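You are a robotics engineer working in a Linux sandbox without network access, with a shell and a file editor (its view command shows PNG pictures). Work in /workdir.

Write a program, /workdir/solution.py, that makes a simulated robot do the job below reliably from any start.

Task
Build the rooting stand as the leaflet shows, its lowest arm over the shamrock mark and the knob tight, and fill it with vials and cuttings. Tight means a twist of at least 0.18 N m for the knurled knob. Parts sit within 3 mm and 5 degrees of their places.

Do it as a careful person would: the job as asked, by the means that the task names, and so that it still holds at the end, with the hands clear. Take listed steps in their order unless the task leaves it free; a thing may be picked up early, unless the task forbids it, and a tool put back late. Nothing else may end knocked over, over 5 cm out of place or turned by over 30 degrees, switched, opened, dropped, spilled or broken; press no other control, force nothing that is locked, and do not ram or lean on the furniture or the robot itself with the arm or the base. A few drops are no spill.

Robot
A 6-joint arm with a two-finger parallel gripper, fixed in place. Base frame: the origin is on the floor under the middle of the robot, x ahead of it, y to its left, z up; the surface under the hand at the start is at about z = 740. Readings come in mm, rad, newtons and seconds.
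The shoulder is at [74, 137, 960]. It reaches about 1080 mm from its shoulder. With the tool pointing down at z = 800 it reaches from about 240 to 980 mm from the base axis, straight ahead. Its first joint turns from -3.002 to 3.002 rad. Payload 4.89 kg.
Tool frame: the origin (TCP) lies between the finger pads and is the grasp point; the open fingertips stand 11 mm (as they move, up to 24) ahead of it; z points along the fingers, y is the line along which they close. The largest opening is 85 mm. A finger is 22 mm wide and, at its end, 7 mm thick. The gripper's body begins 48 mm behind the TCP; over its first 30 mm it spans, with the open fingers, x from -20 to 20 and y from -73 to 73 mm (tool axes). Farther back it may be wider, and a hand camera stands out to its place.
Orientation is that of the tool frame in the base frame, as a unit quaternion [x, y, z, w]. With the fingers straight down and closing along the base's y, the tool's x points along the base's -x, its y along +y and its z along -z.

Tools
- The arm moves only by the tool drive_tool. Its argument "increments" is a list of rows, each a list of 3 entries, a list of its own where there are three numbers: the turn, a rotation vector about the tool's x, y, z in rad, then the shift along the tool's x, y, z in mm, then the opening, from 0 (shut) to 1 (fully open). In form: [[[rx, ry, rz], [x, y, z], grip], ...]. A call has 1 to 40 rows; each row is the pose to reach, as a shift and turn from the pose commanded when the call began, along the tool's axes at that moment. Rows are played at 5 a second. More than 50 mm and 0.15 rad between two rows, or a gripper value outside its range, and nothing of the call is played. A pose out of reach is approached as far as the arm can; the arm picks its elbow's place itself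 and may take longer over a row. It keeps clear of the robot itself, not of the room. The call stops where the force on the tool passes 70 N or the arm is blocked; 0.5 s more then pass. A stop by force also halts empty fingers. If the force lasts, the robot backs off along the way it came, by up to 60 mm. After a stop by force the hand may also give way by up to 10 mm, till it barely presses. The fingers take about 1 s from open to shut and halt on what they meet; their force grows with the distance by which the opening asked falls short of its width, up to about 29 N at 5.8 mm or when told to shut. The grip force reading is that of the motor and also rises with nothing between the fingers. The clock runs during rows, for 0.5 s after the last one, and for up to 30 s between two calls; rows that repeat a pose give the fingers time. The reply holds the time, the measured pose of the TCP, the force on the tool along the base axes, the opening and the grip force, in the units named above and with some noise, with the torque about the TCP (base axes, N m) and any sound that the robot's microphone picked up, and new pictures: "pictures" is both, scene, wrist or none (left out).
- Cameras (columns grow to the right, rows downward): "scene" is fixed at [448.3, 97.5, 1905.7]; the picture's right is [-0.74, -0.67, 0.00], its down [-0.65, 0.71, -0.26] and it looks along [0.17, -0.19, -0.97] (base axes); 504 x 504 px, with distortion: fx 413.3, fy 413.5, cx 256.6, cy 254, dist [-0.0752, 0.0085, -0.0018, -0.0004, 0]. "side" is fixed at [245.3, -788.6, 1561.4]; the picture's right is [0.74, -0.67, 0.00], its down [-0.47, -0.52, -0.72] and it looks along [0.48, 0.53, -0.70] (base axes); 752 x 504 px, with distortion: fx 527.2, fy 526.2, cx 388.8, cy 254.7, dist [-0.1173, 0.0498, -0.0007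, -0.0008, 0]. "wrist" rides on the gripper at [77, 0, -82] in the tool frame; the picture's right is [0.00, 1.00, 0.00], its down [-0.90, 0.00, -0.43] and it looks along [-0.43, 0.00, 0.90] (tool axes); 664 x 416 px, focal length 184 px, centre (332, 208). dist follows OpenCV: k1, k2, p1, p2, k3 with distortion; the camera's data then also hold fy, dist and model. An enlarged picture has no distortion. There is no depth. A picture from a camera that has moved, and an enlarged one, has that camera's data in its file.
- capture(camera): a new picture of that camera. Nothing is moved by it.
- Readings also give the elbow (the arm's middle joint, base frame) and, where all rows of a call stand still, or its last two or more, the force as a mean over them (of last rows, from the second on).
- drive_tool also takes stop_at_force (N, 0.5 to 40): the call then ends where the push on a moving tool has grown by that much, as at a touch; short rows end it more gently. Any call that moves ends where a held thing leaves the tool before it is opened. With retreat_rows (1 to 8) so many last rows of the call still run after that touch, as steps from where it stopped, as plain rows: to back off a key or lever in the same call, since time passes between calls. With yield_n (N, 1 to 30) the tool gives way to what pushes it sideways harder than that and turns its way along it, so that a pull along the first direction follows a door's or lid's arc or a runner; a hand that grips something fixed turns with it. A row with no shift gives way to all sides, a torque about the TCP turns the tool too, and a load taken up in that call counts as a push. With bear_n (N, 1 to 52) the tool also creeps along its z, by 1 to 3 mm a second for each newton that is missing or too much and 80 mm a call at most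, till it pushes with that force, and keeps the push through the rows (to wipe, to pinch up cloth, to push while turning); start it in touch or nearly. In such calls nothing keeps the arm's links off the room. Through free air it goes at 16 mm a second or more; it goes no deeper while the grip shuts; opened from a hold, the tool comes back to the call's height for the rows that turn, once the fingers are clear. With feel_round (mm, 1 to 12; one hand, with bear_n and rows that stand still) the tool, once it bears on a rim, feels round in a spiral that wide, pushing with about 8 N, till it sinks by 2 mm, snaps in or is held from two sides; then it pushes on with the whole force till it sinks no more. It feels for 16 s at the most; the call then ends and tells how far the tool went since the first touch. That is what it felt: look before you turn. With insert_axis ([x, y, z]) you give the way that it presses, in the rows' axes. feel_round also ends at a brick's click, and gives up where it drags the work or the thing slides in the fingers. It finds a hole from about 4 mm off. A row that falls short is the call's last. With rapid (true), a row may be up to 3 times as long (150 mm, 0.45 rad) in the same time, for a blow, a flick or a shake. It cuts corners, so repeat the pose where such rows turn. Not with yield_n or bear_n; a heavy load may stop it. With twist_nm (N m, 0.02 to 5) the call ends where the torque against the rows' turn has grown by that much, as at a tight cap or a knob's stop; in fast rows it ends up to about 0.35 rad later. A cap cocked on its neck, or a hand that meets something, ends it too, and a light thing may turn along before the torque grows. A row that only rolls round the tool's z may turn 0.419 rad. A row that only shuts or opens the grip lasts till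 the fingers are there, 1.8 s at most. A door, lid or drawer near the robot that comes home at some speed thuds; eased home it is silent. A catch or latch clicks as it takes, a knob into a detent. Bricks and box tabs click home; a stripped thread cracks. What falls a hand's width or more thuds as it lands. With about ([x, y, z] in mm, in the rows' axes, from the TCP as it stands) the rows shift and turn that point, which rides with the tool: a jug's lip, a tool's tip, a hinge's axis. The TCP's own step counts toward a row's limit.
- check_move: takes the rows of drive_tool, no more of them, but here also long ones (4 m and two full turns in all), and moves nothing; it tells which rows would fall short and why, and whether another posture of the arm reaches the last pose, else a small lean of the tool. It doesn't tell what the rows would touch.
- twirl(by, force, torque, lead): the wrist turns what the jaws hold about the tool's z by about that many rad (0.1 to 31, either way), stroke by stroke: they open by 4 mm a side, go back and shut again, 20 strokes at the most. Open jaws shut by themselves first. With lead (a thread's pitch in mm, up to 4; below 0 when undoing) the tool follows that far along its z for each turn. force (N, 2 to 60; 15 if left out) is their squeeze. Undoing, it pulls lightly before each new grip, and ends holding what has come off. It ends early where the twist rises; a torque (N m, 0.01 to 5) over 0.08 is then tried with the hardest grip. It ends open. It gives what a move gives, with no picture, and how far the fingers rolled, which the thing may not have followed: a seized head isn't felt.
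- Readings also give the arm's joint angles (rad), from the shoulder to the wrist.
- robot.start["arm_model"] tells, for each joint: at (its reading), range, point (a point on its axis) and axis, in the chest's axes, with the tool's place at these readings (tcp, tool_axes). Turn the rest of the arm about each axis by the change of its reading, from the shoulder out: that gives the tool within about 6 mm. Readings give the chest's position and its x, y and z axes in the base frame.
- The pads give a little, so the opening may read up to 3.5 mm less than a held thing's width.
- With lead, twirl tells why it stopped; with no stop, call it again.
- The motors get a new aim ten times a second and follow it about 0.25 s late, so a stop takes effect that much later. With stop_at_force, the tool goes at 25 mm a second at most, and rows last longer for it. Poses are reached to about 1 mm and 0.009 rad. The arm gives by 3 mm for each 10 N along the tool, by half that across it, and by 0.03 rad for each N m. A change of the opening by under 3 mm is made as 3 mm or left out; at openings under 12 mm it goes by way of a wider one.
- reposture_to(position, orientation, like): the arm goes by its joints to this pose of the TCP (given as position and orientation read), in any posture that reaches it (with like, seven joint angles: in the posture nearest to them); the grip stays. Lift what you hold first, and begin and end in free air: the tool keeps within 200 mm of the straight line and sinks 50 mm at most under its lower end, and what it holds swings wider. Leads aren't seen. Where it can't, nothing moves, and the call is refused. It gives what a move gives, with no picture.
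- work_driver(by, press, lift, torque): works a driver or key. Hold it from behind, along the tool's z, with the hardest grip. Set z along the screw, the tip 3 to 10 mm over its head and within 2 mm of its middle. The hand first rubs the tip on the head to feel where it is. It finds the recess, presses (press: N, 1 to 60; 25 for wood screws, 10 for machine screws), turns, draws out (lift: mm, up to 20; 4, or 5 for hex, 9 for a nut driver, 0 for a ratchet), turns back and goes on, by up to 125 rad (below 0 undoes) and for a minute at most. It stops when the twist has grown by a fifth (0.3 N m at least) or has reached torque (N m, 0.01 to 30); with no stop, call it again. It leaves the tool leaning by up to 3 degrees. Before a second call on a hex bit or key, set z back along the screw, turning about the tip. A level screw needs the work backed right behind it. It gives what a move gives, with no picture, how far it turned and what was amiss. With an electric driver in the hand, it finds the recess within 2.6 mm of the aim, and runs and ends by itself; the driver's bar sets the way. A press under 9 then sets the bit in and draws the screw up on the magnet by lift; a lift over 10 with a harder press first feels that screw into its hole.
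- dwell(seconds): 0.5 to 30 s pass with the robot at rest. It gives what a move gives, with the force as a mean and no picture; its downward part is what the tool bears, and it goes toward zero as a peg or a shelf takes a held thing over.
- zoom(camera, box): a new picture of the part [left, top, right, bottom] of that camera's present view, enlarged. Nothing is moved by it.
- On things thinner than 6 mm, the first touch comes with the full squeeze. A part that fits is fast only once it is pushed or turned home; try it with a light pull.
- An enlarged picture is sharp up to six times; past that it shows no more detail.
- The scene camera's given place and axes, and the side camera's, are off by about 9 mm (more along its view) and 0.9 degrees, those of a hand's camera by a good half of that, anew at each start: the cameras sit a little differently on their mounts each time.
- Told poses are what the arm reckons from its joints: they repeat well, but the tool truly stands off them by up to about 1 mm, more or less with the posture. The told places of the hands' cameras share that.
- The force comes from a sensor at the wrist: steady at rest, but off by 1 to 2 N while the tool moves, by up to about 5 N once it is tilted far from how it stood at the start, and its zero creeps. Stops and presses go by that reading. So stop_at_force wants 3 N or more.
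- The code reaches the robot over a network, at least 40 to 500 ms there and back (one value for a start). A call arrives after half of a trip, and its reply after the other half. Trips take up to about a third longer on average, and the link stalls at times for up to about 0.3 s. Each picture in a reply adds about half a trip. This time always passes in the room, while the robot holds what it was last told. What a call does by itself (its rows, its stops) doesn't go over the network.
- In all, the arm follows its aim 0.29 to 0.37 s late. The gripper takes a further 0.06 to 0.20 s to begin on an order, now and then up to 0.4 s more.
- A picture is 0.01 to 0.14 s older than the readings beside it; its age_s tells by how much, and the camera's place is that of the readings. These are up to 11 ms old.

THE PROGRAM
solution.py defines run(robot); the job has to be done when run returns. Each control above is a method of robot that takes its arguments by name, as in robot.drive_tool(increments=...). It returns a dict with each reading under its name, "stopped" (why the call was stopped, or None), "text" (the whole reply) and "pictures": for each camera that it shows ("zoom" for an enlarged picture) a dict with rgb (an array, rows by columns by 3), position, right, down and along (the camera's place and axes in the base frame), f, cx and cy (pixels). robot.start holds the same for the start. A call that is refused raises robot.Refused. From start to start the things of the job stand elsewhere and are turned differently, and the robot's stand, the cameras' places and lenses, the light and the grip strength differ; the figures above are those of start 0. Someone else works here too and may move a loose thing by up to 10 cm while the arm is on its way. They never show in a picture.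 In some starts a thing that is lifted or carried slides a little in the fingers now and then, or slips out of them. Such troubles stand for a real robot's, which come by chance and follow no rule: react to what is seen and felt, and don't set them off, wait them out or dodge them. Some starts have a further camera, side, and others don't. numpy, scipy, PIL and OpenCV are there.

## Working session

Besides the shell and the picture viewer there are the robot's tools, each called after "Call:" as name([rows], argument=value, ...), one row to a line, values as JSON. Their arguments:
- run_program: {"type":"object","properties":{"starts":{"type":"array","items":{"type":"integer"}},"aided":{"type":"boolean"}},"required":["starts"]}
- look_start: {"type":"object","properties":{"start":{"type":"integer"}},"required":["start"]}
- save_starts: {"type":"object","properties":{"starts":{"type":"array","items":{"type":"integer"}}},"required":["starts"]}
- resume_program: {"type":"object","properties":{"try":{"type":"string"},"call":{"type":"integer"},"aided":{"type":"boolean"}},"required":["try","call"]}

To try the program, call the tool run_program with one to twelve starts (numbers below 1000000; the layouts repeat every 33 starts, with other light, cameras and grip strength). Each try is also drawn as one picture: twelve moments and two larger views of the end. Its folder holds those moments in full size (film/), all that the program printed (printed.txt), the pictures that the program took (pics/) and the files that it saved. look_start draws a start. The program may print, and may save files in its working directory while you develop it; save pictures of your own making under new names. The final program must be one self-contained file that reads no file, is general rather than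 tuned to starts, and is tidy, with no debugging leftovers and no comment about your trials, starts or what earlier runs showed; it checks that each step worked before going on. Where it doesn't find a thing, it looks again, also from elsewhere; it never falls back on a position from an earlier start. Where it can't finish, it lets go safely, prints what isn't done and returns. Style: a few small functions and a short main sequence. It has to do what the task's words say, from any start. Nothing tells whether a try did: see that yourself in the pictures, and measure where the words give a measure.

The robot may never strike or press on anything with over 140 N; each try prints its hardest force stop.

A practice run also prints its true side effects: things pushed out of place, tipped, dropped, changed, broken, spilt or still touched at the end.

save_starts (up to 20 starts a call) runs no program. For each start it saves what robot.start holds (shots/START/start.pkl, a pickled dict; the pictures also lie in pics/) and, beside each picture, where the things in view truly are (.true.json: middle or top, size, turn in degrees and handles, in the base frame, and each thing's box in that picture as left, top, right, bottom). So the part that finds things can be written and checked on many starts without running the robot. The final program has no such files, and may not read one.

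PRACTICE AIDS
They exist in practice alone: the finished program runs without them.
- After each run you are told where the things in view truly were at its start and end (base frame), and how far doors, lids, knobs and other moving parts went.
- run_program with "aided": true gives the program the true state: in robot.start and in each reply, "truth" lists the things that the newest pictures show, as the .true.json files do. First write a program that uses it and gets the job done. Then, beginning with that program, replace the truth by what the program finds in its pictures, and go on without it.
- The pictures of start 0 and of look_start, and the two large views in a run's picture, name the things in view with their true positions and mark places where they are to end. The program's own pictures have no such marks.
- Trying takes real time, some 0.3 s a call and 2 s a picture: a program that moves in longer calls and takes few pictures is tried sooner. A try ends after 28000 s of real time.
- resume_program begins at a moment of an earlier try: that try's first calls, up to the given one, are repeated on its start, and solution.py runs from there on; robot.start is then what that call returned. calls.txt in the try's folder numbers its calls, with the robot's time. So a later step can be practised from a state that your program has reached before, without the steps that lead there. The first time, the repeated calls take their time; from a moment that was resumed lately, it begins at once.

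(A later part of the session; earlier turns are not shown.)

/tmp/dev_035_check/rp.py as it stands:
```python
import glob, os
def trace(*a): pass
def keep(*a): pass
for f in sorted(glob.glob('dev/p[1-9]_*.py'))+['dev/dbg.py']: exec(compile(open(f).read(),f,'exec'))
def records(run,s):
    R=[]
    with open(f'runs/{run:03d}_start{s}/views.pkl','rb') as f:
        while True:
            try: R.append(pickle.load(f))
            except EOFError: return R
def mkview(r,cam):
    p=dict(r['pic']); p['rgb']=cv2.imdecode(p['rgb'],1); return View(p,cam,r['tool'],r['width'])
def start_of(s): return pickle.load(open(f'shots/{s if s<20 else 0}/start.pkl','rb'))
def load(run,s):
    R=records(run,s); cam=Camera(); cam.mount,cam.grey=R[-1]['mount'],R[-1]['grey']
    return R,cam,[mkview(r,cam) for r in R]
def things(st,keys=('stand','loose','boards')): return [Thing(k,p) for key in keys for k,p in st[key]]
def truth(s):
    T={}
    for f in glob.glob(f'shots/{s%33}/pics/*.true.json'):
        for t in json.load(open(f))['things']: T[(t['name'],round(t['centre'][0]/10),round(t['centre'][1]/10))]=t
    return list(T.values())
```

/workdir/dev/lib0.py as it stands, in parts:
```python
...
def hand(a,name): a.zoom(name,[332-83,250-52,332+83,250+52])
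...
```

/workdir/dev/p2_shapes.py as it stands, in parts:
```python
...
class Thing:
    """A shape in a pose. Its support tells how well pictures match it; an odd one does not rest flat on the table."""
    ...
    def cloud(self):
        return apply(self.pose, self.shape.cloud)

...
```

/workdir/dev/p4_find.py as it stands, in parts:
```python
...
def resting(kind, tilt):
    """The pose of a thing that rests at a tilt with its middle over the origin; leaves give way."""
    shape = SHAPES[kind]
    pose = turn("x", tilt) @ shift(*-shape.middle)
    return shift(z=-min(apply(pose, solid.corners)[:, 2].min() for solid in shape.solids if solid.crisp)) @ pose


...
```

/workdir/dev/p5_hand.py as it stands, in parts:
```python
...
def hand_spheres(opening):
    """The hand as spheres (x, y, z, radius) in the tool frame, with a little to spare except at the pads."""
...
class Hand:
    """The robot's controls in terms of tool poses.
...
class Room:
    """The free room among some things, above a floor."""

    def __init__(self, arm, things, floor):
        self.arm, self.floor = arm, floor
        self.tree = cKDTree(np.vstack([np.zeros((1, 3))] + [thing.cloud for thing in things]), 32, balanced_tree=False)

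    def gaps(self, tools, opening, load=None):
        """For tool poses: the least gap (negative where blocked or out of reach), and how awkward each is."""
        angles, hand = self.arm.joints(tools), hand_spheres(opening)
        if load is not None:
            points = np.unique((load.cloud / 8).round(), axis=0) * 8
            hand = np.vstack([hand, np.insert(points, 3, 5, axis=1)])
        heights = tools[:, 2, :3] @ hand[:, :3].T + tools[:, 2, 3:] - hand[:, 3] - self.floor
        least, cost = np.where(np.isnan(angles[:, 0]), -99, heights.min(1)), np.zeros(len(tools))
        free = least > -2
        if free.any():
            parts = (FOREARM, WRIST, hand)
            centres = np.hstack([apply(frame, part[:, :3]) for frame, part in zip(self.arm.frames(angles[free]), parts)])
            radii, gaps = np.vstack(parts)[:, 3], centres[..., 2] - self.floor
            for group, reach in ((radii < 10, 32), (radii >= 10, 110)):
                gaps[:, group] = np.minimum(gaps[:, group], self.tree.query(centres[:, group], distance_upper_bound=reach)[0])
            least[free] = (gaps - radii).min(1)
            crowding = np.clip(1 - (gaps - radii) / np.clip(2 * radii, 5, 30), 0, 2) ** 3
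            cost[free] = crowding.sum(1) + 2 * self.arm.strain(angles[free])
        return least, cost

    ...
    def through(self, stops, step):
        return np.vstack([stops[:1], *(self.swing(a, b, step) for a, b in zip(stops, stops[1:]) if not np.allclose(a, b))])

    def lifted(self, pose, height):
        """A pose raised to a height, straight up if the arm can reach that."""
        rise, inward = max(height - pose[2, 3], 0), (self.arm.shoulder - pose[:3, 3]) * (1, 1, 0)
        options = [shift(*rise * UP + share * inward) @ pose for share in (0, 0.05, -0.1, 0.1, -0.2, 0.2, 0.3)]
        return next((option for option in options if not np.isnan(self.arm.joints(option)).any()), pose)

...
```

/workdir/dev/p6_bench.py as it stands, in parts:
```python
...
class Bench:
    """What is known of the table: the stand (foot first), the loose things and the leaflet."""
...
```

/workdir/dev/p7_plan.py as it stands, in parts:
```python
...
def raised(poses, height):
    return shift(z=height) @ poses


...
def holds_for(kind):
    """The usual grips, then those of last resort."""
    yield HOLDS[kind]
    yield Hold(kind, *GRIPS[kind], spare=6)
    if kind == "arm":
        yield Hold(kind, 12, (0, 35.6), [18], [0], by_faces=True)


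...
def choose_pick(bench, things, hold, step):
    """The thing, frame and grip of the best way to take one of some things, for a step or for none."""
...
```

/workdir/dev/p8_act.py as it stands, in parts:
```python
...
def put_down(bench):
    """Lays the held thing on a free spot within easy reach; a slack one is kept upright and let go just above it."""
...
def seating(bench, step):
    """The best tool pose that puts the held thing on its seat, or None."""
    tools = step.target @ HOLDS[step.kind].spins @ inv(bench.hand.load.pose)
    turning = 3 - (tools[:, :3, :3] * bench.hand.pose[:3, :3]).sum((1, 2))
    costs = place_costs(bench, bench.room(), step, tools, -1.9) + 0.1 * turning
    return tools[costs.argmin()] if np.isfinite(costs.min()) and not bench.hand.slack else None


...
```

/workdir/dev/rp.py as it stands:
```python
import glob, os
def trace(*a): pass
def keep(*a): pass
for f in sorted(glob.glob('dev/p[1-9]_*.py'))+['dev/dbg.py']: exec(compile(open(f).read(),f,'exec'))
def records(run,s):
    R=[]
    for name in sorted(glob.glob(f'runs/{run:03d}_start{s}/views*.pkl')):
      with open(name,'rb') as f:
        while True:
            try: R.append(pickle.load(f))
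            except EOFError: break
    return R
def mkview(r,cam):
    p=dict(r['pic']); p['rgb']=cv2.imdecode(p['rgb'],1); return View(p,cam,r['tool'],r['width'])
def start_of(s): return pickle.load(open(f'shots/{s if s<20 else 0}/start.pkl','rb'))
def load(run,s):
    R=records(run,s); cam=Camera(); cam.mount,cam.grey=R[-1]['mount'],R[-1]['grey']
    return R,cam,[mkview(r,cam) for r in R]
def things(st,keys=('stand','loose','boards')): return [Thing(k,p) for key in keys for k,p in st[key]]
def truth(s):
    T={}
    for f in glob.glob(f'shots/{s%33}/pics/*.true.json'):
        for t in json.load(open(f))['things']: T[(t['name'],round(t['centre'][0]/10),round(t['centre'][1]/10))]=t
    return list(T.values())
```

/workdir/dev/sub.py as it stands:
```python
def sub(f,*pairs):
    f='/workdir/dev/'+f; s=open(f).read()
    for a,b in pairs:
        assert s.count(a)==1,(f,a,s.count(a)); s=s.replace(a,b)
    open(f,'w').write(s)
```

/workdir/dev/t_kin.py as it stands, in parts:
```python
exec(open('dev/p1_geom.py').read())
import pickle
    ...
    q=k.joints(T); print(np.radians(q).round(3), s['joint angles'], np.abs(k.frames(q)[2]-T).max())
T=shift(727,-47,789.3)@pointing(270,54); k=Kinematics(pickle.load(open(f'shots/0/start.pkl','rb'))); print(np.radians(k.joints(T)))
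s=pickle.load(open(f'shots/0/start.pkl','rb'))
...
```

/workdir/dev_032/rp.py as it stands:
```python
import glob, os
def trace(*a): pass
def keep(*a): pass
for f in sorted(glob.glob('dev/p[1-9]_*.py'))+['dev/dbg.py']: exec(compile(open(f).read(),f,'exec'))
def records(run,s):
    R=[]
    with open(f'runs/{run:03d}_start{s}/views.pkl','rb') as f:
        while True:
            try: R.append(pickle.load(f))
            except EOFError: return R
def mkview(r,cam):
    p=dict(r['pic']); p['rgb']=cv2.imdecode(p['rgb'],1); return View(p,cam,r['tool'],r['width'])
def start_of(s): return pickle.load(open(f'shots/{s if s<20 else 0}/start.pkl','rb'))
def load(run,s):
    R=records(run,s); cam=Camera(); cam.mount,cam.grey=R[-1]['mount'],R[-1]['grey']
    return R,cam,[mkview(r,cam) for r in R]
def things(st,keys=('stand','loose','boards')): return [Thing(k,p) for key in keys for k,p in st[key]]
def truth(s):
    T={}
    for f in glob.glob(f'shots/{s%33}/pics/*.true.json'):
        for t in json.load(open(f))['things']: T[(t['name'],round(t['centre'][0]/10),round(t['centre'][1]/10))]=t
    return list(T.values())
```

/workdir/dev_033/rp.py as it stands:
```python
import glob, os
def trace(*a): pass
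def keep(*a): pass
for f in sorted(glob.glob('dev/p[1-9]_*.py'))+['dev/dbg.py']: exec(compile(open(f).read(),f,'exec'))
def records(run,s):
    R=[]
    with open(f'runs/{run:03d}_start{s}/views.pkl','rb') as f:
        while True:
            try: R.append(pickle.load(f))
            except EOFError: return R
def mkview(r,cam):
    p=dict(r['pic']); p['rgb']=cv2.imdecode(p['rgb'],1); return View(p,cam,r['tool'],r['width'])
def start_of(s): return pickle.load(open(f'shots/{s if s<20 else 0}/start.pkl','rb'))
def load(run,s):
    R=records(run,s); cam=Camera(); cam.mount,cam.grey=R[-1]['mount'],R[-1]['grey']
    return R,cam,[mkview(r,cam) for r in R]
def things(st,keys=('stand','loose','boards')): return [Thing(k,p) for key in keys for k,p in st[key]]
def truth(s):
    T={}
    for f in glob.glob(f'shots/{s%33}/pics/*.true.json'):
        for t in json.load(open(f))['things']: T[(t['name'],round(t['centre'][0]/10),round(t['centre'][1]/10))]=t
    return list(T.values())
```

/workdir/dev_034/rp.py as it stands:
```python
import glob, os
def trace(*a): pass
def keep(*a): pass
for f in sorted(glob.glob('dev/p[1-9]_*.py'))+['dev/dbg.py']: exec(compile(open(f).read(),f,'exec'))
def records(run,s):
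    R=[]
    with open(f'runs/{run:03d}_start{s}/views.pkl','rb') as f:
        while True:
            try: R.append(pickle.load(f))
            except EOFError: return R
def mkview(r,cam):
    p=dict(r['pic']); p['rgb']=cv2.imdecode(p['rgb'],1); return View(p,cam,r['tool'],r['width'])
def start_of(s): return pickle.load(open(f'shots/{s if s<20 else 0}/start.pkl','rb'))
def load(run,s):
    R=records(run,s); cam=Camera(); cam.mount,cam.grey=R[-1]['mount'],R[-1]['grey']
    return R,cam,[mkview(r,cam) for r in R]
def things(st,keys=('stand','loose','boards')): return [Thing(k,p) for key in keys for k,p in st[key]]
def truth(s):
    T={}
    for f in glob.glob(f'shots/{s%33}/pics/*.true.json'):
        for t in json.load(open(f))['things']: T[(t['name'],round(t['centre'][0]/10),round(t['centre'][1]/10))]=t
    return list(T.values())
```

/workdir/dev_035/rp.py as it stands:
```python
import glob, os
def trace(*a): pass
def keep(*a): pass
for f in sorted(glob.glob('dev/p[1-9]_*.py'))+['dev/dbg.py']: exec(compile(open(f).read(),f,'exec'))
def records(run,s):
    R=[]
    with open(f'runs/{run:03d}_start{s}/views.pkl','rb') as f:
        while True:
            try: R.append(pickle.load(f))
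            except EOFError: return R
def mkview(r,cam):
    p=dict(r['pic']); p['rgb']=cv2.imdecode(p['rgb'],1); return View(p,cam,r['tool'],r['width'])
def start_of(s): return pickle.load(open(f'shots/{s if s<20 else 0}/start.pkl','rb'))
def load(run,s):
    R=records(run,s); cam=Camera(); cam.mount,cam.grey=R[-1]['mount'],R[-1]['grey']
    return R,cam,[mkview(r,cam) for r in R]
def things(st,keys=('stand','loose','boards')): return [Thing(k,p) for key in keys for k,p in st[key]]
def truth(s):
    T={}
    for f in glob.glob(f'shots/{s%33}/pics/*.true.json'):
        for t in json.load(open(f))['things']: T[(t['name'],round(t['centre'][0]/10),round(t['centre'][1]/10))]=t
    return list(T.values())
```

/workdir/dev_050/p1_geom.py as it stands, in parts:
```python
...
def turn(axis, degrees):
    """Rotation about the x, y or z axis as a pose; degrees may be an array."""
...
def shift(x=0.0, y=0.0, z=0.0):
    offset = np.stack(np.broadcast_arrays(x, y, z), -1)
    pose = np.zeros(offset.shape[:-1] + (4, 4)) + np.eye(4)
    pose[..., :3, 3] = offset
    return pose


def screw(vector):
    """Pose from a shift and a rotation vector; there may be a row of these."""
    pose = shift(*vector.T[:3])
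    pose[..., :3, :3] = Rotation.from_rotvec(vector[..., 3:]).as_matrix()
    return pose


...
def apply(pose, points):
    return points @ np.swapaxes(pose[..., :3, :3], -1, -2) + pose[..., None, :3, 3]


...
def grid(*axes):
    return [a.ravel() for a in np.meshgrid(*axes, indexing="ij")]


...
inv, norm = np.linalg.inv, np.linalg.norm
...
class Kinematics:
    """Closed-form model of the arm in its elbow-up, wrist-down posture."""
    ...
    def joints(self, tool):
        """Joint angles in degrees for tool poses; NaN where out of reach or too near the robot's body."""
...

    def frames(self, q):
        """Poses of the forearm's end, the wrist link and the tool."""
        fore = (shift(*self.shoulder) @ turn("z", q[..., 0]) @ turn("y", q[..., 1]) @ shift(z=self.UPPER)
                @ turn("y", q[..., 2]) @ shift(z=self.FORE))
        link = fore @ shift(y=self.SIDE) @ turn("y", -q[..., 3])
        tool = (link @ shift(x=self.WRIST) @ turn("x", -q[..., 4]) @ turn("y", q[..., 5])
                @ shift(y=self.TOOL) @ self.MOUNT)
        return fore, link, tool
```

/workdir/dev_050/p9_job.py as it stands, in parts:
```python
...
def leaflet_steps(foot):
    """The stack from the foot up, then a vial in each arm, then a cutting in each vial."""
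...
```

View /workdir/runs/060_start106/film.png

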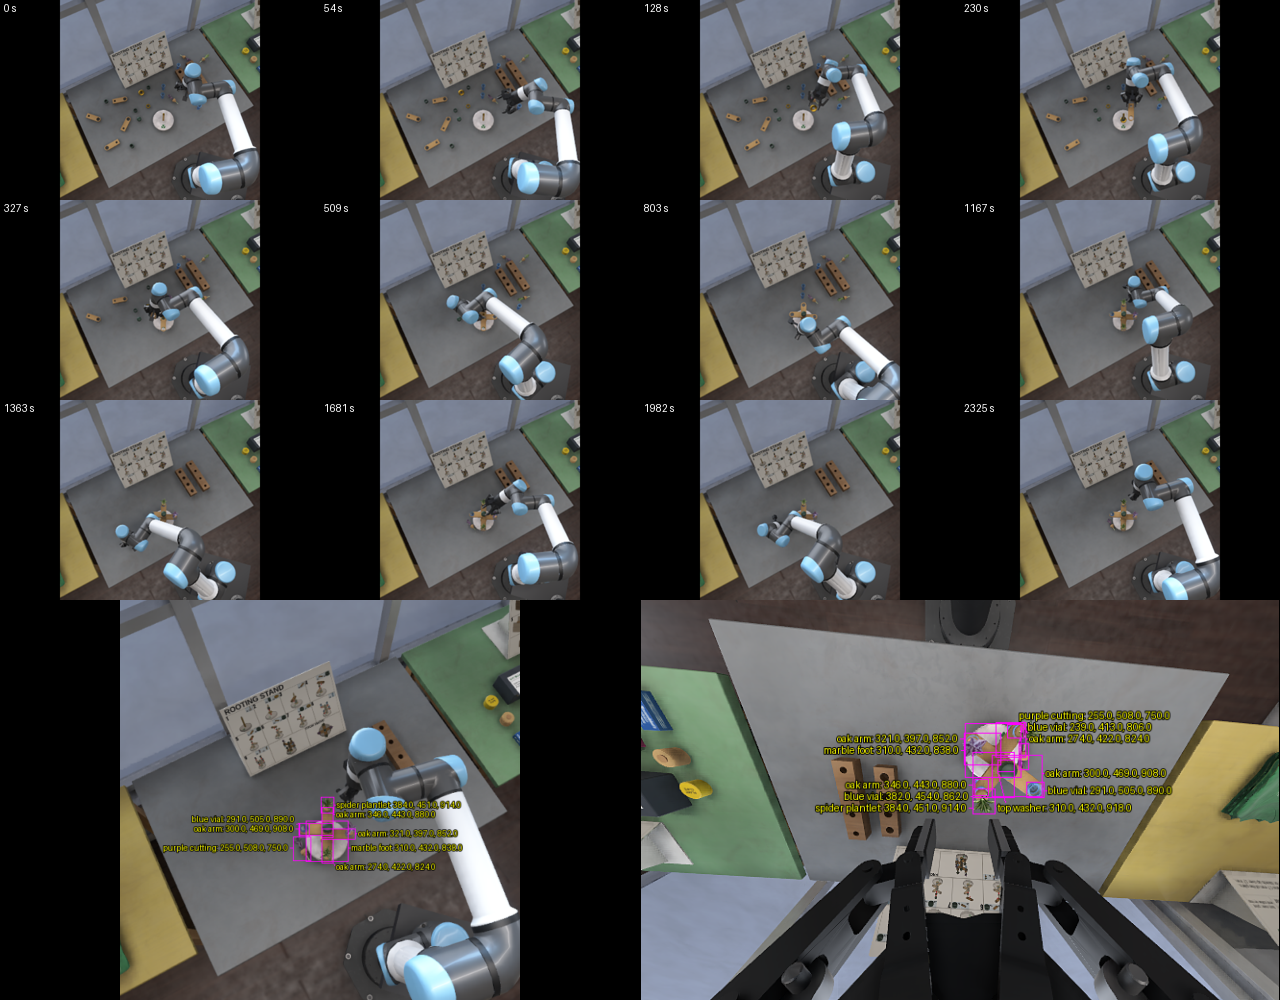

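```bash
cd /workdir && grep -n "t 1307.70\|t 1308.4" runs/060_start106/trace.txt | cut -c1-400; grep -A3 "t 1307.70" runs/060_start106/trace.txt | cut -c1-600; python3 - <<'E'
import sys
exec(open('dev/rp.py').read())
np.set_printoptions(precision=1,suppress=True,linewidth=200)
R=records(60,106)
import re
st=pickle.load(open('shots/7/start.pkl','rb'))
arm=Kinematics(st); print(arm.shoulder, arm.low, arm.high)
a,b=R[151]['tool'],R[152]['tool']
print(a,b,arm.joints(a),arm.joints(b),sep='\n')
l=[x for x in open('runs/060_start106/trace.txt') if 't 1307.70' in x][0]
m=re.search(r'miss (\[.*?\]) (\[.*?\])',l); miss=np.r_[eval(m[1]),np.radians(eval(m[2]))]
p=b@screw(miss); print(p, arm.joints(p))
E
```

```text
723:2127   play 30 [282.10 478.40 1229.90] miss [-2.85, -3.66, -0.75] [0.89, -0.82, 0.29] F [10.5, 3.5, -7.9] T [0.03 0.19 0.54] w 17.60 0.00 t 1307.70  
2127   play 30 [282.10 478.40 1229.90] miss [-2.85, -3.66, -0.75] [0.89, -0.82, 0.29] F [10.5, 3.5, -7.9] T [0.03 0.19 0.54] w 17.60 0.00 t 1307.70  
2128 PRESS  of base, trunk or arm so far: 52 N
stop
2128 SHORT 0]] | hardest press of base, trunk or arm so far: 52 N
[ 60.1  -0.1 960.2] [-104.  -91.   14.  -38.   14. -171.] [120. 108. 150. 269. 143. 171.]
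[[ -0.8   0.6  -0.3 438.3]
 [  0.6   0.8  -0.1 509.5]
 [  0.2  -0.2  -1.  815.3]
 [  0.    0.    0.    1. ]]
[[  -0.    -0.9    0.5  282. ]
 [   0.1   -0.5   -0.9  520.9]
 [   1.     0.     0.1 1030.7]
 [   0.     0.     0.     1. ]]
[ 38.3  37.2  88.1 110.5  82.5  73.7]
[ 71.1  57.3  44.2   5.1 136.4   3.5]
[[  -0.    -0.9    0.5  284.9]
 [   0.1   -0.5   -0.9  523. ]
 [   1.     0.     0.1 1027.7]
 [   0.     0.     0.     1. ]] [ 71.2  57.   44.7   6.4 137.3   2.9]
```

```bash
cd /workdir && cat > dev/t55.py <<'E'
import sys
exec(open('dev/rp.py').read())
np.set_printoptions(precision=1,suppress=True,linewidth=200)
R=records(60,106)
st=pickle.load(open('shots/7/start.pkl','rb'))
arm=Kinematics(st)
a,b=R[151]['tool'],R[152]['tool']
room=Room(arm,[],700)
def selfgap(tools,opening,load=None):
    q=arm.joints(tools); fore,link,tool=arm.frames(q)
    hs=hand_spheres(opening)
    if load is not None: hs=np.vstack([hs,np.insert(load.cloud,3,0,axis=1)])
    loc=apply(inv(fore)@tool,hs[:,:3])
    d=norm(loc-np.clip(loc,(0,0,-392),(0,0,0)),axis=-1)-hs[:,3]
    k=d.argmin(1)
    return q,d.min(1),hs[k],loc[np.arange(len(k)),k]
if __name__=='__main__':
  load=Thing(*R[151]['load'])
  path=room.through(np.array([a,room.lifted(a,1230),room.lifted(b,1230),b]),45)
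  q,d,h,loc=selfgap(path,25); _,dl,_,_=selfgap(path,25,load)
  for p,*r in zip(path,q,d,dl,h,loc): print(p[:3,3],r[0],round(r[1]),round(r[2]),r[3],r[4])
E
python3 dev/t55.py
```

```text
[438.3 509.5 815.3] [ 38.3  37.2  88.1 110.5  82.5  73.7] 109 109 [   0.    0. -262.   57.] [-53.6 131.4  86.7]
[438.3 509.5 856.8] [ 38.3  34.1  86.2 105.6  82.5  73.7] 109 109 [   0.    0. -262.   57.] [-45.9 131.4  91. ]
[438.3 509.5 898.2] [ 38.3  31.5  83.7 100.4  82.5  73.7] 109 109 [   0.    0. -262.   57.] [-37.6 131.4  94.7]
[438.3 509.5 939.7] [38.3 29.4 80.5 95.2 82.5 73.7] 109 109 [   0.    0. -262.   57.] [-28.8 131.4  97.8]
[438.3 509.5 981.2] [38.3 27.7 76.8 89.7 82.5 73.7] 109 109 [   0.    0. -262.   57.] [-19.4 131.4 100.1]
[ 438.3  509.5 1022.6] [38.3 26.5 72.4 84.1 82.5 73.7] 109 109 [   0.    0. -262.   57.] [ -9.5 131.4 101.5]
[ 438.3  509.5 1064.1] [38.3 25.9 67.2 78.3 82.5 73.7] 109 109 [   0.    0. -262.   57.] [  0.8 131.4 101.9]
[ 438.3  509.5 1105.6] [38.3 25.9 61.1 72.3 82.5 73.7] 109 109 [   0.    0. -262.   57.] [ 11.6 131.4 101.3]
[ 438.3  509.5 1147.1] [38.3 26.6 54.  65.8 82.5 73.7] 109 109 [   0.    0. -262.   57.] [ 22.9 131.4  99.4]
[ 438.3  509.5 1188.5] [38.3 28.2 45.2 58.8 82.5 73.7] 109 109 [   0.    0. -262.   57.] [ 34.9 131.4  95.8]
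[ 438.3  509.5 1230. ] [38.3 31.3 33.9 50.5 82.5 73.7] 109 109 [   0.    0. -262.   57.] [ 48.3 131.4  89.8]
[ 420.8  504.  1218.2] [40.1 32.4 33.5 46.7 85.5 69.9] 110 110 [   0.    0. -262.   57.] [ 54.1 132.4  86.4]
[ 404.2  497.9 1208.7] [41.9 33.5 33.1 42.9 88.4 66. ] 111 111 [   0.    0. -262.   57.] [ 59.6 133.4  82.7]
[ 388.7  491.5 1201.3] [43.7 34.6 32.7 39.2 91.3 62.3] 111 111 [   0.    0. -228.   57.] [ 86.3 133.7  52.4]
[ 374.4  484.9 1195.8] [45.4 35.6 32.3 35.6 94.1 58.6] 110 110 [   0.    0. -228.   57.] [ 89.5 133.   46.8]
[ 361.3  478.5 1192.1] [47.1 36.6 31.9 32.  96.9 54.9] 109 109 [   0.    0. -228.   57.] [ 92.2 132.3  41.2]
[ 349.4  472.3 1190. ] [48.8 37.6 31.5 28.4 99.7 51.3] 109 109 [   0.    0. -228.   57.] [ 94.5 131.7  35.5]
[ 338.7  466.7 1189.4] [ 50.5  38.7  31.2  24.9 102.4  47.8] 108 108 [   0.    0. -228.   57.] [ 96.5 131.   29.7]
[ 329.1  461.8 1189.9] [ 52.1  39.6  30.8  21.4 105.1  44.2] 106 106 [  0.  -58.  -74.2  16. ] [ 110.7   50.2 -119. ]
[ 320.7  457.7 1191.6] [ 53.8  40.6  30.4  18.  107.8  40.7] 96 96 [  0.  -58.  -74.2  16. ] [ 104.3   41.  -120.1]
[ 313.4  454.7 1194.1] [ 55.4  41.6  30.1  14.6 110.4  37.3] 87 87 [  0.  -58.  -74.2  16. ] [  98.3   32.2 -120.3]
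[ 307.   452.8 1197.3] [ 57.   42.6  29.7  11.2 113.1  33.8] 80 80 [  0.  -58.  -74.2  16. ] [  92.7   23.9 -119.9]
[ 301.4  452.1 1201.1] [ 58.6  43.5  29.3   7.8 115.7  30.4] 73 73 [  0.  -58.  -74.2  16. ] [  87.6   16.2 -118.8]
[ 296.6  452.7 1205.1] [ 60.2  44.5  29.    4.4 118.3  27. ] 67 67 [  0.  -58.  -74.2  16. ] [  83.     8.9 -117.3]
[ 292.4  454.6 1209.4] [ 61.8  45.5  28.6   1.1 120.9  23.6] 63 50 [  0.  -58.  -74.2  16. ] [  79.     2.2 -115.3]
[ 288.6  458.  1213.7] [ 63.4  46.4  28.3  -2.3 123.5  20.2] 51 36 [ 80.   0. -90.  25.] [  19.3   73.2 -142.9]
[ 285.   462.7 1217.8] [ 65.   47.4  27.9  -5.6 126.   16.8] 39 24 [ 80.   0. -90.  25.] [  10.    63.3 -138.1]
[ 281.7  468.8 1221.6] [ 66.6  48.3  27.6  -8.9 128.6  13.4] 29 18 [ 80.   0. -90.  25.] [   1.8   53.7 -132.2]
[ 278.3  476.2 1225. ] [ 68.2  49.3  27.2 -12.2 131.2  10.1] 20 17 [ 80.   0. -90.  25.] [  -5.3   44.5 -125.4]
[ 274.8  485.  1227.9] [ 69.7  50.2  26.9 -15.5 133.7   6.8] 12 12 [ 80.   0. -90.  25.] [ -11.2   35.8 -117.6]
[ 270.9  494.8 1230. ] [ 71.3  51.1  26.5 -18.8 136.3   3.4] 7 7 [ 80.   0. -90.  25.] [ -15.8   27.5 -109.3]
[ 273.1  500.1 1190.1] [ 71.3  50.9  32.9 -12.6 136.3   3.4] 3 3 [ 80.   0. -90.  25.] [  -4.1   27.4 -110.3]
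[ 275.3  505.3 1150.3] [ 71.2  51.6  37.4  -7.4 136.3   3.4] 3 3 [ 80.   0. -90.  25.] [   6.    27.4 -110.1]
[ 277.6  510.5 1110.4] [ 71.2  53.   40.7  -2.8 136.4   3.4] 6 6 [ 80.   0. -90.  25.] [  14.9   27.3 -109.2]
[ 279.8  515.7 1070.6] [ 71.1  54.9  42.9   1.4 136.4   3.5] 10 10 [ 80.   0. -90.  25.] [  22.8   27.2 -107.8]
[ 282.   520.9 1030.7] [ 71.1  57.3  44.2   5.1 136.4   3.5] 15 15 [ 80.   0. -90.  25.] [  29.7   27.2 -106. ]
```

```bash
cd /workdir && grep -l PRESS runs/0[3-6]*/printed.txt; cat > dev/t56.py <<'E'
exec(open('dev/t55.py').read().split("if __name__")[0])
import collections
for run in (53,60):
  for d in sorted(glob.glob(f'runs/{run:03d}_start*')):
    s=int(d.split('start')[1]); R=records(run,s)
    arm=Kinematics(pickle.load(open(f'shots/{s%33}/start.pkl','rb')))
    T=np.array([r['tool'] for r in R]); ok=~np.isnan(arm.joints(T)[:,0])
    q,dd,h,loc=selfgap(T[ok],30)
    print(run,s,len(R),'min',np.sort(dd-46)[:8].round(), np.flatnonzero(ok)[np.argsort(dd)[:4]])
E
python3 dev/t56.py
```

```text
runs/031_start12/printed.txt
runs/032_start2/printed.txt
runs/046_start52/printed.txt
runs/060_start106/printed.txt
53 102 171 min [22. 25. 27. 28. 31. 31. 32. 34.] [ 29  23  30 124]
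53 103 151 min [35. 38. 42. 43. 43. 43. 43. 43.] [ 52 124  54 123]
53 106 167 min [-39. -31. -27. -19. -14.  -6.   7.  36.] [158 157 160 159]
53 107 164 min [34. 35. 36. 38. 38. 39. 39. 39.] [79 77 80 62]
53 109 155 min [38. 39. 40. 41. 41. 41. 42. 42.] [ 58  57 148 134]
53 111 185 min [24. 30. 32. 42. 43. 43. 43. 45.] [143 141 142  22]
53 112 157 min [23. 23. 24. 25. 32. 32. 33. 36.] [ 75 120  76  74]
53 113 160 min [28. 28. 32. 33. 34. 36. 38. 39.] [125 124 132 123]
53 116 160 min [-28. -24. -17. -13.  21.  23.  30.  31.] [151 150 153 152]
53 118 153 min [25. 27. 29. 30. 37. 38. 43. 43.] [137 138 139 136]
53 150 160 min [27. 30. 31. 32. 32. 35. 35. 40.] [53 55 66 54]
53 99 192 min [ 8.  9. 10. 17. 22. 23. 24. 25.] [26 27 28 29]
60 106 261 min [-39. -31. -26. -26. -17.  -9.  -8.  -1.] [153 152 138 154]
60 117 147 min [25. 27. 29. 30. 31. 32. 32. 35.] [52 54 42 53]
60 132 185 min [10. 11. 23. 24. 38. 42. 43. 43.] [22 23 85 84]
60 133 145 min [-11.  -8.   1.  11.  34.  35.  38.  38.] [125 124 127 126]
60 134 117 min [35. 35. 36. 36. 36. 36. 36. 36.] [ 92  37  67 112]
60 135 169 min [21. 25. 27. 27. 32. 34. 35. 39.] [ 29  23  30 127]
60 136 157 min [34. 39. 39. 39. 40. 41. 43. 43.] [52 82 81 83]
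60 137 171 min [31. 32. 35. 37. 37. 38. 39. 40.] [ 59 143  61  60]
60 138 148 min [17. 18. 25. 31. 32. 34. 34. 36.] [120 119 118 141]
60 140 155 min [38. 41. 43. 43. 44. 46. 47. 48.] [148 147 154  19]
60 141 163 min [15. 17. 17. 19. 20. 22. 25. 25.] [22 28 29 26]
60 142 155 min [39. 39. 39. 40. 41. 41. 43. 43.] [148  57  58  26]
```

```bash
cd /workdir && python3 - <<'E'
exec(open('dev/sub.py').read())
sub('p1_geom.py',('''    def frames(self, q):
        """Poses of the forearm's end, the wrist link and the tool."""
        fore = (shift(*self.shoulder) @ turn("z", q[..., 0]) @ turn("y", q[..., 1]) @ shift(z=self.UPPER)
                @ turn("y", q[..., 2]) @ shift(z=self.FORE))
        link = fore @ shift(y=self.SIDE) @ turn("y", -q[..., 3])
        tool = (link @ shift(x=self.WRIST) @ turn("x", -q[..., 4]) @ turn("y", q[..., 5])
                @ shift(y=self.TOOL) @ self.MOUNT)
        return fore, link, tool
''','''    def frames(self, q):
        """Poses of the forearm's end, the wrist link and the tool."""
        fore = (shift(*self.shoulder) @ turn("z", q[..., 0]) @ turn("y", q[..., 1]) @ shift(z=self.UPPER)
                @ turn("y", q[..., 2]) @ shift(z=self.FORE))
        link = fore @ shift(y=self.SIDE) @ turn("y", -q[..., 3])
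        tool = (link @ shift(x=self.WRIST) @ turn("x", -q[..., 4]) @ turn("y", q[..., 5])
                @ shift(y=self.TOOL) @ self.MOUNT)
        return fore, link, tool

    def own_gaps(self, q, points):
        """For each posture, how far its points are from the forearm and the upper arm."""
        fore = self.frames(q)[0]
        upper = fore @ shift(y=self.SIDE, z=-self.FORE) @ turn("y", -q[..., 2])
        gaps = []
        for end, length, radius in ((fore, self.FORE, 46), (upper, self.UPPER, 62)):
            local = apply(inv(end), points)
            gaps.append(norm(local - local.clip((0, 0, -length), 0), axis=-1) - radius)
        return np.minimum(*gaps)
'''))
sub('p5_hand.py',('''            radii, gaps = np.vstack(parts)[:, 3], centres[..., 2] - self.floor
''','''            radii, gaps, own = np.vstack(parts)[:, 3], centres[..., 2] - self.floor, np.s_[:, -len(hand):]
            gaps[own] = np.minimum(gaps[own], self.arm.own_gaps(angles[free], centres[own]))
'''),('''    """The free room among some things, above a floor."""''','''    """The free room among some things and the arm's own links, above a floor."""'''))
E
cat > dev/t57.py <<'E'
exec(open('dev/rp.py').read())
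np.set_printoptions(precision=1,suppress=True,linewidth=200)
R=records(60,106); arm=Kinematics(pickle.load(open('shots/7/start.pkl','rb')))
room=Room(arm,[],600)
T=np.array([r['tool'] for r in R[130:160]])
print(room.gaps(T,30))
q=arm.joints(T[:1]); fore=arm.frames(q)[0]; upper = fore @ shift(y=arm.SIDE, z=-arm.FORE) @ turn("y", -q[..., 2])
print(apply(upper,np.array([[0,0,-425.],[0,0,0]])),arm.shoulder,q)
E
python3 dev/t57.py; sed -n 12,206p dev/p4_find.py
```

```text
(array([ 64.8,  -1. ,  -8.8,  12.9,   2.3,  63.9,  64.4,  64.6, -26.5,  -8.3, -17. ,   4.8,  62.4,  63.5,  61.7,  53.9,  64.8,  64.8,  64.8,  63.3,  63.6,  63.3, -30.7, -39. , -25.8,  54.1,  64.7,
        64.8,  64.7,  64.8]), array([ 0. ,  1.1,  2.8,  0.2,  1.3,  0. ,  0. ,  0. ,  7.4,  2.2,  4.4,  0.6,  0. ,  0. ,  1.3,  0. ,  0. ,  0. ,  0. ,  0. ,  0. ,  0. ,  9.9, 11.5,  8.4,  0. ,  0. ,  0. ,  0. ,  0. ]))
[[[  42.1  132.7  960.2]
  [ 416.3  183.3 1155.3]]] [ 60.1  -0.1 960.2] [[   7.7   62.7   41.8  104.    87.8 -139.8]]
def vote(views, points, colour, screens=()):
    """The share of the views that show a colour at the points."""
    total, count = np.zeros((2, *points.shape[:-1]), np.float32)
    for view in views:
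        shown = unhidden(view, points, screens)
        if shown.any():
            total[shown] += view.likeness(view.sample(points)[shown], colour)
            count += shown
    return total / np.maximum(count, min(2, len(views)))


def shows_leaves(views, thing):
    """Whether the thing is an upright cutting whose leaves the views show."""
    leaves = apply(thing.pose, np.outer((25, 30, 35, 40), UP))[None]
    return thing.kind in CUTTINGS and thing.pose[2, 2] > 0.5 and vote(views, leaves, thing.shape.solids[-1].colour).mean() > 0.8


class Patch:
    """A square of the table's plane as some views show it."""

    def __init__(self, views, centre, radius, level, screens=()):
        steps = np.arange(-radius, radius, CELL)
        self.views, self.level, self.screens = views, level, screens
        self.points = np.stack(np.broadcast_arrays(centre[0] + steps, centre[1] + steps[:, None], level), -1)
        self.grey = vote(views, self.points, "table", screens)
        self.table = ndimage.uniform_filter(self.grey, int(150 / CELL)) > 0.2

    def votes(self, colour, height, known=()):
        return vote(self.views, self.points + height * UP, colour, [*self.screens, *known])

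    def peaks(self, answers, least):
        """Places on the table where a stack of answers peaks, each with the layer that peaks there."""
        best = answers.max(0) * self.table
        tops = np.argwhere((best == ndimage.maximum_filter(best, int(33 / CELL))) & (best > least))
        return [(self.points[i, j], answers[:, i, j].argmax()) for i, j in tops[np.argsort(-best[tuple(tops.T)])[:10]]]

    def blobs(self, colour, heights, known=()):
        """Places above the table where the views agree on a spot of some colour that is none of the known things."""
        votes = np.array([self.votes(colour, height, known) ** 2 for height in heights])
        answers = ndimage.gaussian_filter(votes, (0, 2, 2)) - ndimage.gaussian_filter(votes, (0, 8, 8))
        return [place + heights[k] * UP for place, k in self.peaks(answers, 0.12)]


def stencil(points):
    """A filter that answers to a patch with this outline."""
    half = int(abs(points[:, :2]).max() / CELL) + 4
    patch = np.zeros((2 * half + 1,) * 2, np.uint8)
    cv2.fillConvexPoly(patch, cv2.convexHull(np.round(points[:, :2] / CELL + half).astype(np.int32)), 1)
    border = cv2.dilate(patch, np.ones((5, 5), np.uint8)) - patch
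    return patch / patch.sum() - border / border.sum()


def resting(kind, tilt):
    """The pose of a thing that rests at a tilt with its middle over the origin; leaves give way."""
    shape = SHAPES[kind]
    pose = turn("x", tilt) @ shift(*-shape.middle)
    return shift(z=-min(apply(pose, solid.corners)[:, 2].min() for solid in shape.solids if solid.crisp)) @ pose


def guess_resting(kind, patch):
    """Rough poses for things of a kind that rest on the table."""
    shape = SHAPES[kind]
    for tilt in RESTS[kind]:
        rest = resting(kind, tilt)
        body = apply(rest, shape.solids[0].corners if tilt % 180 == 0 else shape.cloud)
        votes = patch.votes(shape.colour, 0.8 * body[:, 2].max())
        yaws = range(0, 180, 10) if shape.high[0] > 80 or tilt % 180 else [0]
        answers = np.array([cv2.filter2D(votes, -1, stencil(apply(turn("z", yaw), body))) for yaw in yaws])
        for place, k in patch.peaks(answers, 0.3):
            spins = (0, 180) if kind == "arm" or (tilt % 180 and kind in ("vial", "knob")) else (0,)
            for spin, slide in itertools.product(spins, (0, -25, 25) if kind in RACKS else (0,)):
                yield Thing(kind, shift(*place) @ turn("z", yaws[k] + spin) @ shift(slide) @ rest)


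def guess_fallen(kind, patch, heights, known):
    """Rough poses for things that may lie anyhow after a fall: those that best fill each spot of their colour."""
    shape = SHAPES[kind]
    body = CHANCE.choice(shape.cloud[shape.solids[0].depth(shape.cloud) < 1], 48) - shape.middle
    probes = body + np.multiply.outer((-2, 5), np.sign(body) * (abs(body) > 0.7 * abs(body).max(0)))
    for place in patch.blobs(shape.colour, heights, known)[:6]:
        poses = shift(*place)[None]
        for size in np.geomspace(1, 0.06, 9):
            moves = CHANCE.normal(size=(600, 6)) * np.repeat((0.3 * size * shape.radius, 2 * size ** 1.5), 3)
            poses = np.vstack([poses, poses[np.arange(600) % len(poses)] @ screw(moves)])
            within, around = (vote(patch.views, apply(poses, points), shape.colour, known) for points in probes)
            poses = poses[np.argsort((0.5 * around ** 2 - within ** 2).mean(1))[:15]]
        for flip, roll in itertools.product((0, 180), (0, -20, 20)):
            yield Thing(kind, poses[0] @ turn("y", flip) @ turn("x", roll) @ shift(*-shape.middle), odd=True)


def guess_cuttings(kind, patch, heights=range(12, 110, 16), known=()):
    """Rough poses for cuttings in any position: leaves first, then the cork and stem that go with them."""
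    colour, views = SHAPES[kind].solids[-1].colour, patch.views
    yaw, tilt = np.array([(yaw, tilt) for tilt in range(0, 121, 8)
                          for yaw in np.linspace(0, 360, 1 + int(45 * np.sin(np.radians(tilt))), endpoint=False)]).T
    turns = turn("z", yaw) @ turn("y", tilt)
    cork = np.vstack([circle(9, -3)[:-1:6], circle(9, 3)[3::6], np.outer([-12, 0], UP)])
    stem, leaves = np.outer(np.arange(-36, -19, 4), UP), np.outer(np.arange(18, 50, 4), UP)
    for place in patch.blobs(colour, heights, known):
        poses = np.vstack([shift(*place) @ turns @ shift(z=-way) for way in (24, 32, 40, 48)])
        poses = poses[poses[:, 2, 3] > patch.level + 8]
        for _ in range(2):
            corks = vote(views, apply(poses, cork), "oak", patch.screens).mean(1)
            scores = (corks ** 2 + 0.4 * vote(views, apply(poses, stem), "stem", patch.screens).mean(1)
                      + 0.4 * vote(views, apply(poses, leaves), colour, patch.screens).mean(1))
            best = poses[scores.argmax()]
            near = turns[turns[:, :3, 2] @ best[:3, 2] > 0.9]
            poses = np.vstack([shift(*best[:3, 3] + offset) @ near for offset in itertools.product((-4, 0, 4), repeat=3)])
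        yield Thing(kind, best @ shift(z=-7))


def landmarks(views):
    """Places of the features that two views have in common."""
    sift, marks, found = cv2.SIFT_create(1500, contrastThreshold=0.02), [], [np.zeros((0, 3))]
    for view in views:
        keys, codes = sift.detectAndCompute(cv2.cvtColor(view.rgb, cv2.COLOR_RGB2GRAY), None)
        if len(keys) > 2:
            rays = np.insert((cv2.KeyPoint_convert(keys) - view.centre) / view.focal, 2, 1, axis=1)
            marks.append((view.pose[:3, 3], rays @ view.pose[:3, :3].T / norm(rays, axis=1, keepdims=True), codes))
    for (eye, rays, codes), (other_eye, other_rays, other_codes) in itertools.combinations(marks, 2):
        pairs = [(a.queryIdx, a.trainIdx) for a, b in cv2.BFMatcher().knnMatch(codes, other_codes, 2)
                 if a.distance < 0.8 * b.distance]
        first, second = np.array(pairs, int).reshape(-1, 2).T
        across, between = np.cross(rays[first], other_rays[second]), other_eye - eye
        sine = norm(across, axis=1) + 1e-9
        way = (np.cross(between, other_rays[second]) * across).sum(1) / sine ** 2
        meet = (sine > 0.15) & (abs(across @ between) < 2 * sine) & (way > 100)
        found.append((eye + rays[first] * way[:, None])[meet])
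    return np.vstack(found)


def find_leaflet(views, level):
    """The leaning board that carries most of the features above the table, or None."""
    points, best = landmarks(views) - level * UP, np.zeros((0, 3))
    points = points[(points[:, 2] > 30) & (points[:, 2] < 260)]
    for yaw in range(360):
        lean = turn("z", yaw) @ turn("y", -30)
        local = points @ lean[:3, :3]
        for axis, extent in ((0, 8), (1, 390)) if len(local) else ():
            local = local[np.argsort(local[:, axis])]
            ends = np.searchsorted(local[:, axis], local[:, axis] + extent)
            first = (ends - np.arange(len(ends))).argmax()
            local = local[first:ends[first]]
        if len(local) > len(best):
            best, facing = local, yaw
    if len(best) < 20:
        return None
    place = shift(np.median(best[:, 0]) / np.cos(np.radians(30)), np.percentile(best[:, 1], (1, 99)).mean(), level)
    return fit(Thing("leaflet", turn("z", facing) @ place), views, (2, 30, 0.3, 0.3, 0.3, 1), reaches=(30, 20, 10))


def find_foot(patch, stand=()):
    """The foot's best match on a patch; stand is the foot as last seen, with the parts on it."""
    marks = [("green", [solid.corners.mean(0) for solid in SHAPES["foot"].solids[-3:]])]
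    marks += [("oak", apply(inv(stand[0].pose) @ part.pose, np.outer((30, 40, 50), (1, 0, 0)) + 12 * UP))
              for part in stand if part.kind == "arm"]
    feet = []
    for foot in (*guess_resting("foot", patch), *(Thing("foot", last.pose) for last in stand[:1])):
        poses = foot.pose @ turn("z", np.arange(0, 360, 3))
        scores = sum(vote(patch.views, apply(poses, np.array(points)), colour).mean(1) for colour, points in marks)
        foot.pose = poses[scores.argmax()]
        riders = [Thing(part.kind, foot.pose @ inv(stand[0].pose) @ part.pose) for part in stand[1:]]
        feet.append(fit(foot, patch.views, ON_TABLE, patch.screens, (12, 8, 4, 2, 1), riders))
    return max(feet, key=lambda foot: foot.support, default=None)


def settle(thing, views, others, level, reaches):
    """Fits a loose thing. A cutting leans, and its plug lies on the table unless it is clearly propped up."""
    slack = FREE if thing.odd else ON_TABLE
    height = apply(thing.pose, thing.shape.solids[0].corners)[:, 2].min() - level
    if thing.kind in CUTTINGS and height < 5:
        thing.pose, slack = shift(z=0.5 - height) @ thing.pose, (8, 8, 0.5, 8, 8, 15)
    return fit(thing, views, slack, others, reaches)


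def clash(thing, other):
    """Whether two things would take up the same room."""
    if norm(thing.middle - other.middle) > thing.shape.radius + other.shape.radius:
        return False
    for first, second in ((thing, other), (other, thing)):
        corners = first.shape.solids[0].corners
        if (second.depth(apply(first.pose, (corners + corners.mean(0)) / 2)) > 0.5).mean() > 0.15:
            return True
    return False


def confirm(guesses, patch, known, least):
    """The guesses that the views bear out and that are not known yet, the best matches first."""
    guesses = [fit(thing, patch.views, FREE if thing.odd else ON_TABLE, known, (10, 5, 2, 1))
               for thing in guesses if not any(clash(thing, other) for other in known)]
    found = []
    for thing in sorted(guesses, key=lambda guess: 0.12 * (guess.pose[2, 2] < -0.9) - guess.support):
        if thing.support > least and not any(clash(thing, other) for other in (*known, *found)):
            found.append(settle(thing, patch.views, known, patch.level, (2, 1)))
    return found
```

```bash
cd /workdir && grep -n "own_gaps" dev/p*.py && cat > dev/t58.py <<'E'
# offline: chains of regrips from each rest pose to the seat
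exec(open('dev/rp.py').read())
import types,time
np.set_printoptions(precision=1,suppress=True,linewidth=200)
st=pickle.load(open('shots/0/start.pkl','rb'))
def world(foot_at,upto):
    robot=types.SimpleNamespace(start=st); hand=Hand(robot); bench=Bench(hand)
    foot=Thing('foot',shift(*foot_at,740)@turn('z',20)); bench.stand=[foot]; bench.boards=[]
    steps=leaflet_steps(foot)
    for s in steps[:upto]: s.thing=Thing(s.kind,s.target); bench.stand.append(s.thing)
    bench.spots=np.stack(grid(np.arange(450,850,30.),np.arange(-350,450,30.),[740.]),-1)
    def travel(p): hand.pose=p
    bench.travel=travel
    def feel(p,*a): hand.pose=raised(p,12)
    hand.feel=feel; hand.set_fingers=lambda o:None; hand.move=lambda *a,**k:None
    return bench,steps[upto]
def tilt_of(p): return round(np.degrees(np.arccos(np.clip(p[2,2],-1,1))))
def fall(kind,t):
    if kind=='collar': return 0 if t<72 else 90 if t<94 else 180
    if kind=='knob': return 0 if t<52 else 90 if t<110 else 180
    return t
def chain(kind,upto,tilt,at,yaw,foot_at=(620,0)):
    bench,step=world(foot_at,upto); hand=bench.hand; assert step.kind==kind
    thing=Thing(kind,shift(*at,740)@turn('z',yaw)@resting(kind,tilt)); out=[]
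    for n in range(5):
        thing.support=1; bench.loose=[thing]
        for k,hold in enumerate(holds_for(kind)):
            t,frame,grip=choose_pick(bench,[thing],hold,None if hold.aside else step) if hasattr(hold,'aside') else choose_pick(bench,[thing],hold,None if hold.by_faces else step)
            if t: break
        if not t: return out+['NO GRIP']
        hand.pose=frame@grip; hand.load=Thing(kind,inv(hand.pose)@frame); hand.width=hold.width; hand.opening=hold.width-9; bench.loose=[]
        out.append(f'h{k} tool{180-tilt_of(hand.pose)}')
        if seating(bench,step) is not None: return out+['seated']
        try: put_down(bench)
        except Setback as e: return out+[str(e)]
        p=hand.lost.pose; low=hand.lost.cloud[:,2].min()-740; hand.lost=None; t=tilt_of(p); out.append(f'down{t}@{low:.0f}')
        if fall(kind,t)!=t: p=shift(*p[:2,3],740)@resting(kind,fall(kind,t))
        else: p=shift(z=-low)@p
        thing=Thing(kind,p)
    return out+['LOOP']
if __name__=='__main__':
  cases=[('collar',0,(0,180,90)),('sleeve',1,(0,90,180)),('arm',2,(0,180)),('spacer',3,(0,90,180)),('washer',9,(0,90,180)),('knob',10,(0,90,180)),('vial',11,(0,87,180))]
  for kind,upto,tilts in cases:
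    if sys.argv[1:] and kind not in sys.argv[1:]: continue
    for tilt in tilts:
      for at,yaw in (((600,250),0),((440,200),60),((850,-200),120)):
        t0=time.time(); print(kind,tilt,at,chain(kind,upto,tilt,at,yaw),round(time.time()-t0),flush=True)
E
python3 dev/t58.py
```

```text
dev/p1_geom.py:112:    def own_gaps(self, q, points):
dev/p5_hand.py:226:            gaps[own] = np.minimum(gaps[own], self.arm.own_gaps(angles[free], centres[own]))
collar 0 (600, 250) ['h0 tool54', 'seated'] 0
collar 0 (440, 200) ['h0 tool54', 'seated'] 0
collar 0 (850, -200) ['h0 tool54', 'seated'] 0
collar 180 (600, 250) ['NO GRIP'] 1
collar 180 (440, 200) ['NO GRIP'] 1
collar 180 (850, -200) ['NO GRIP'] 1
collar 90 (600, 250) ['h0 tool36', 'seated'] 0
collar 90 (440, 200) ['h0 tool38', 'seated'] 0
collar 90 (850, -200) ['h0 tool29', 'seated'] 0
sleeve 0 (600, 250) ['h0 tool54', 'seated'] 0
sleeve 0 (440, 200) ['h0 tool54', 'seated'] 0
sleeve 0 (850, -200) ['h0 tool54', 'seated'] 0
sleeve 90 (600, 250) ['h0 tool27', 'seated'] 0
sleeve 90 (440, 200) ['h0 tool27', 'seated'] 0
sleeve 90 (850, -200) ['h0 tool27', 'seated'] 0
sleeve 180 (600, 250) ['h0 tool54', 'seated'] 0
sleeve 180 (440, 200) ['h0 tool54', 'seated'] 0
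sleeve 180 (850, -200) ['h0 tool54', 'seated'] 0
arm 0 (600, 250) ['h0 tool45', 'seated'] 0
arm 0 (440, 200) ['h0 tool45', 'seated'] 0
arm 0 (850, -200) ['h0 tool36', 'seated'] 0
arm 180 (600, 250) ['h0 tool45', 'seated'] 0
arm 180 (440, 200) ['h0 tool45', 'seated'] 0
arm 180 (850, -200) ['h0 tool36', 'seated'] 0
spacer 0 (600, 250) ['h0 tool45', 'seated'] 0
spacer 0 (440, 200) ['h0 tool45', 'seated'] 0
spacer 0 (850, -200) ['h0 tool45', 'seated'] 0
spacer 90 (600, 250) ['h0 tool36', 'seated'] 0
spacer 90 (440, 200) ['h0 tool27', 'seated'] 0
spacer 90 (850, -200) ['h0 tool36', 'seated'] 0
spacer 180 (600, 250) ['h0 tool45', 'seated'] 0
spacer 180 (440, 200) ['h0 tool45', 'seated'] 0
spacer 180 (850, -200) ['h0 tool45', 'seated'] 0
washer 0 (600, 250) ['h0 tool45', 'seated'] 0
washer 0 (440, 200) ['h0 tool45', 'seated'] 0
washer 0 (850, -200) ['h0 tool45', 'seated'] 0
washer 90 (600, 250) ['h0 tool36', 'seated'] 0
washer 90 (440, 200) ['h0 tool36', 'seated'] 0
washer 90 (850, -200) ['h0 tool36', 'seated'] 0
washer 180 (600, 250) ['h0 tool45', 'seated'] 0
washer 180 (440, 200) ['h0 tool45', 'seated'] 0
washer 180 (850, -200) ['h0 tool45', 'seated'] 0
knob 0 (600, 250) ['h0 tool0', 'seated'] 0
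knob 0 (440, 200) ['h0 tool0', 'seated'] 0
knob 0 (850, -200) ['h0 tool0', 'seated'] 0
knob 90 (600, 250) ['h0 tool27', 'down90@0', 'h0 tool45', 'down0@0', 'h0 tool0', 'seated'] 6
knob 90 (440, 200) ['h0 tool36', 'down90@0', 'h0 tool45', 'down0@0', 'h0 tool0', 'seated'] 7
knob 90 (850, -200) ['h0 tool18', 'down90@0', 'h0 tool45', 'down0@0', 'h0 tool0', 'seated'] 7
knob 180 (600, 250) ['NO GRIP'] 3
knob 180 (440, 200) ['NO GRIP'] 3
knob 180 (850, -200) ['NO GRIP'] 3
vial 0 (600, 250) ['h0 tool9', 'seated'] 0
vial 0 (440, 200) ['h0 tool9', 'seated'] 0
vial 0 (850, -200) ['h0 tool9', 'seated'] 0
vial 87 (600, 250) ['h0 tool27', 'seated'] 1
vial 87 (440, 200) ['h0 tool33', 'seated'] 1
vial 87 (850, -200) ['h0 tool15', 'seated'] 1
vial 180 (600, 250) ['NO GRIP'] 3
vial 180 (440, 200) ['NO GRIP'] 3
vial 180 (850, -200) ['NO GRIP'] 3
```

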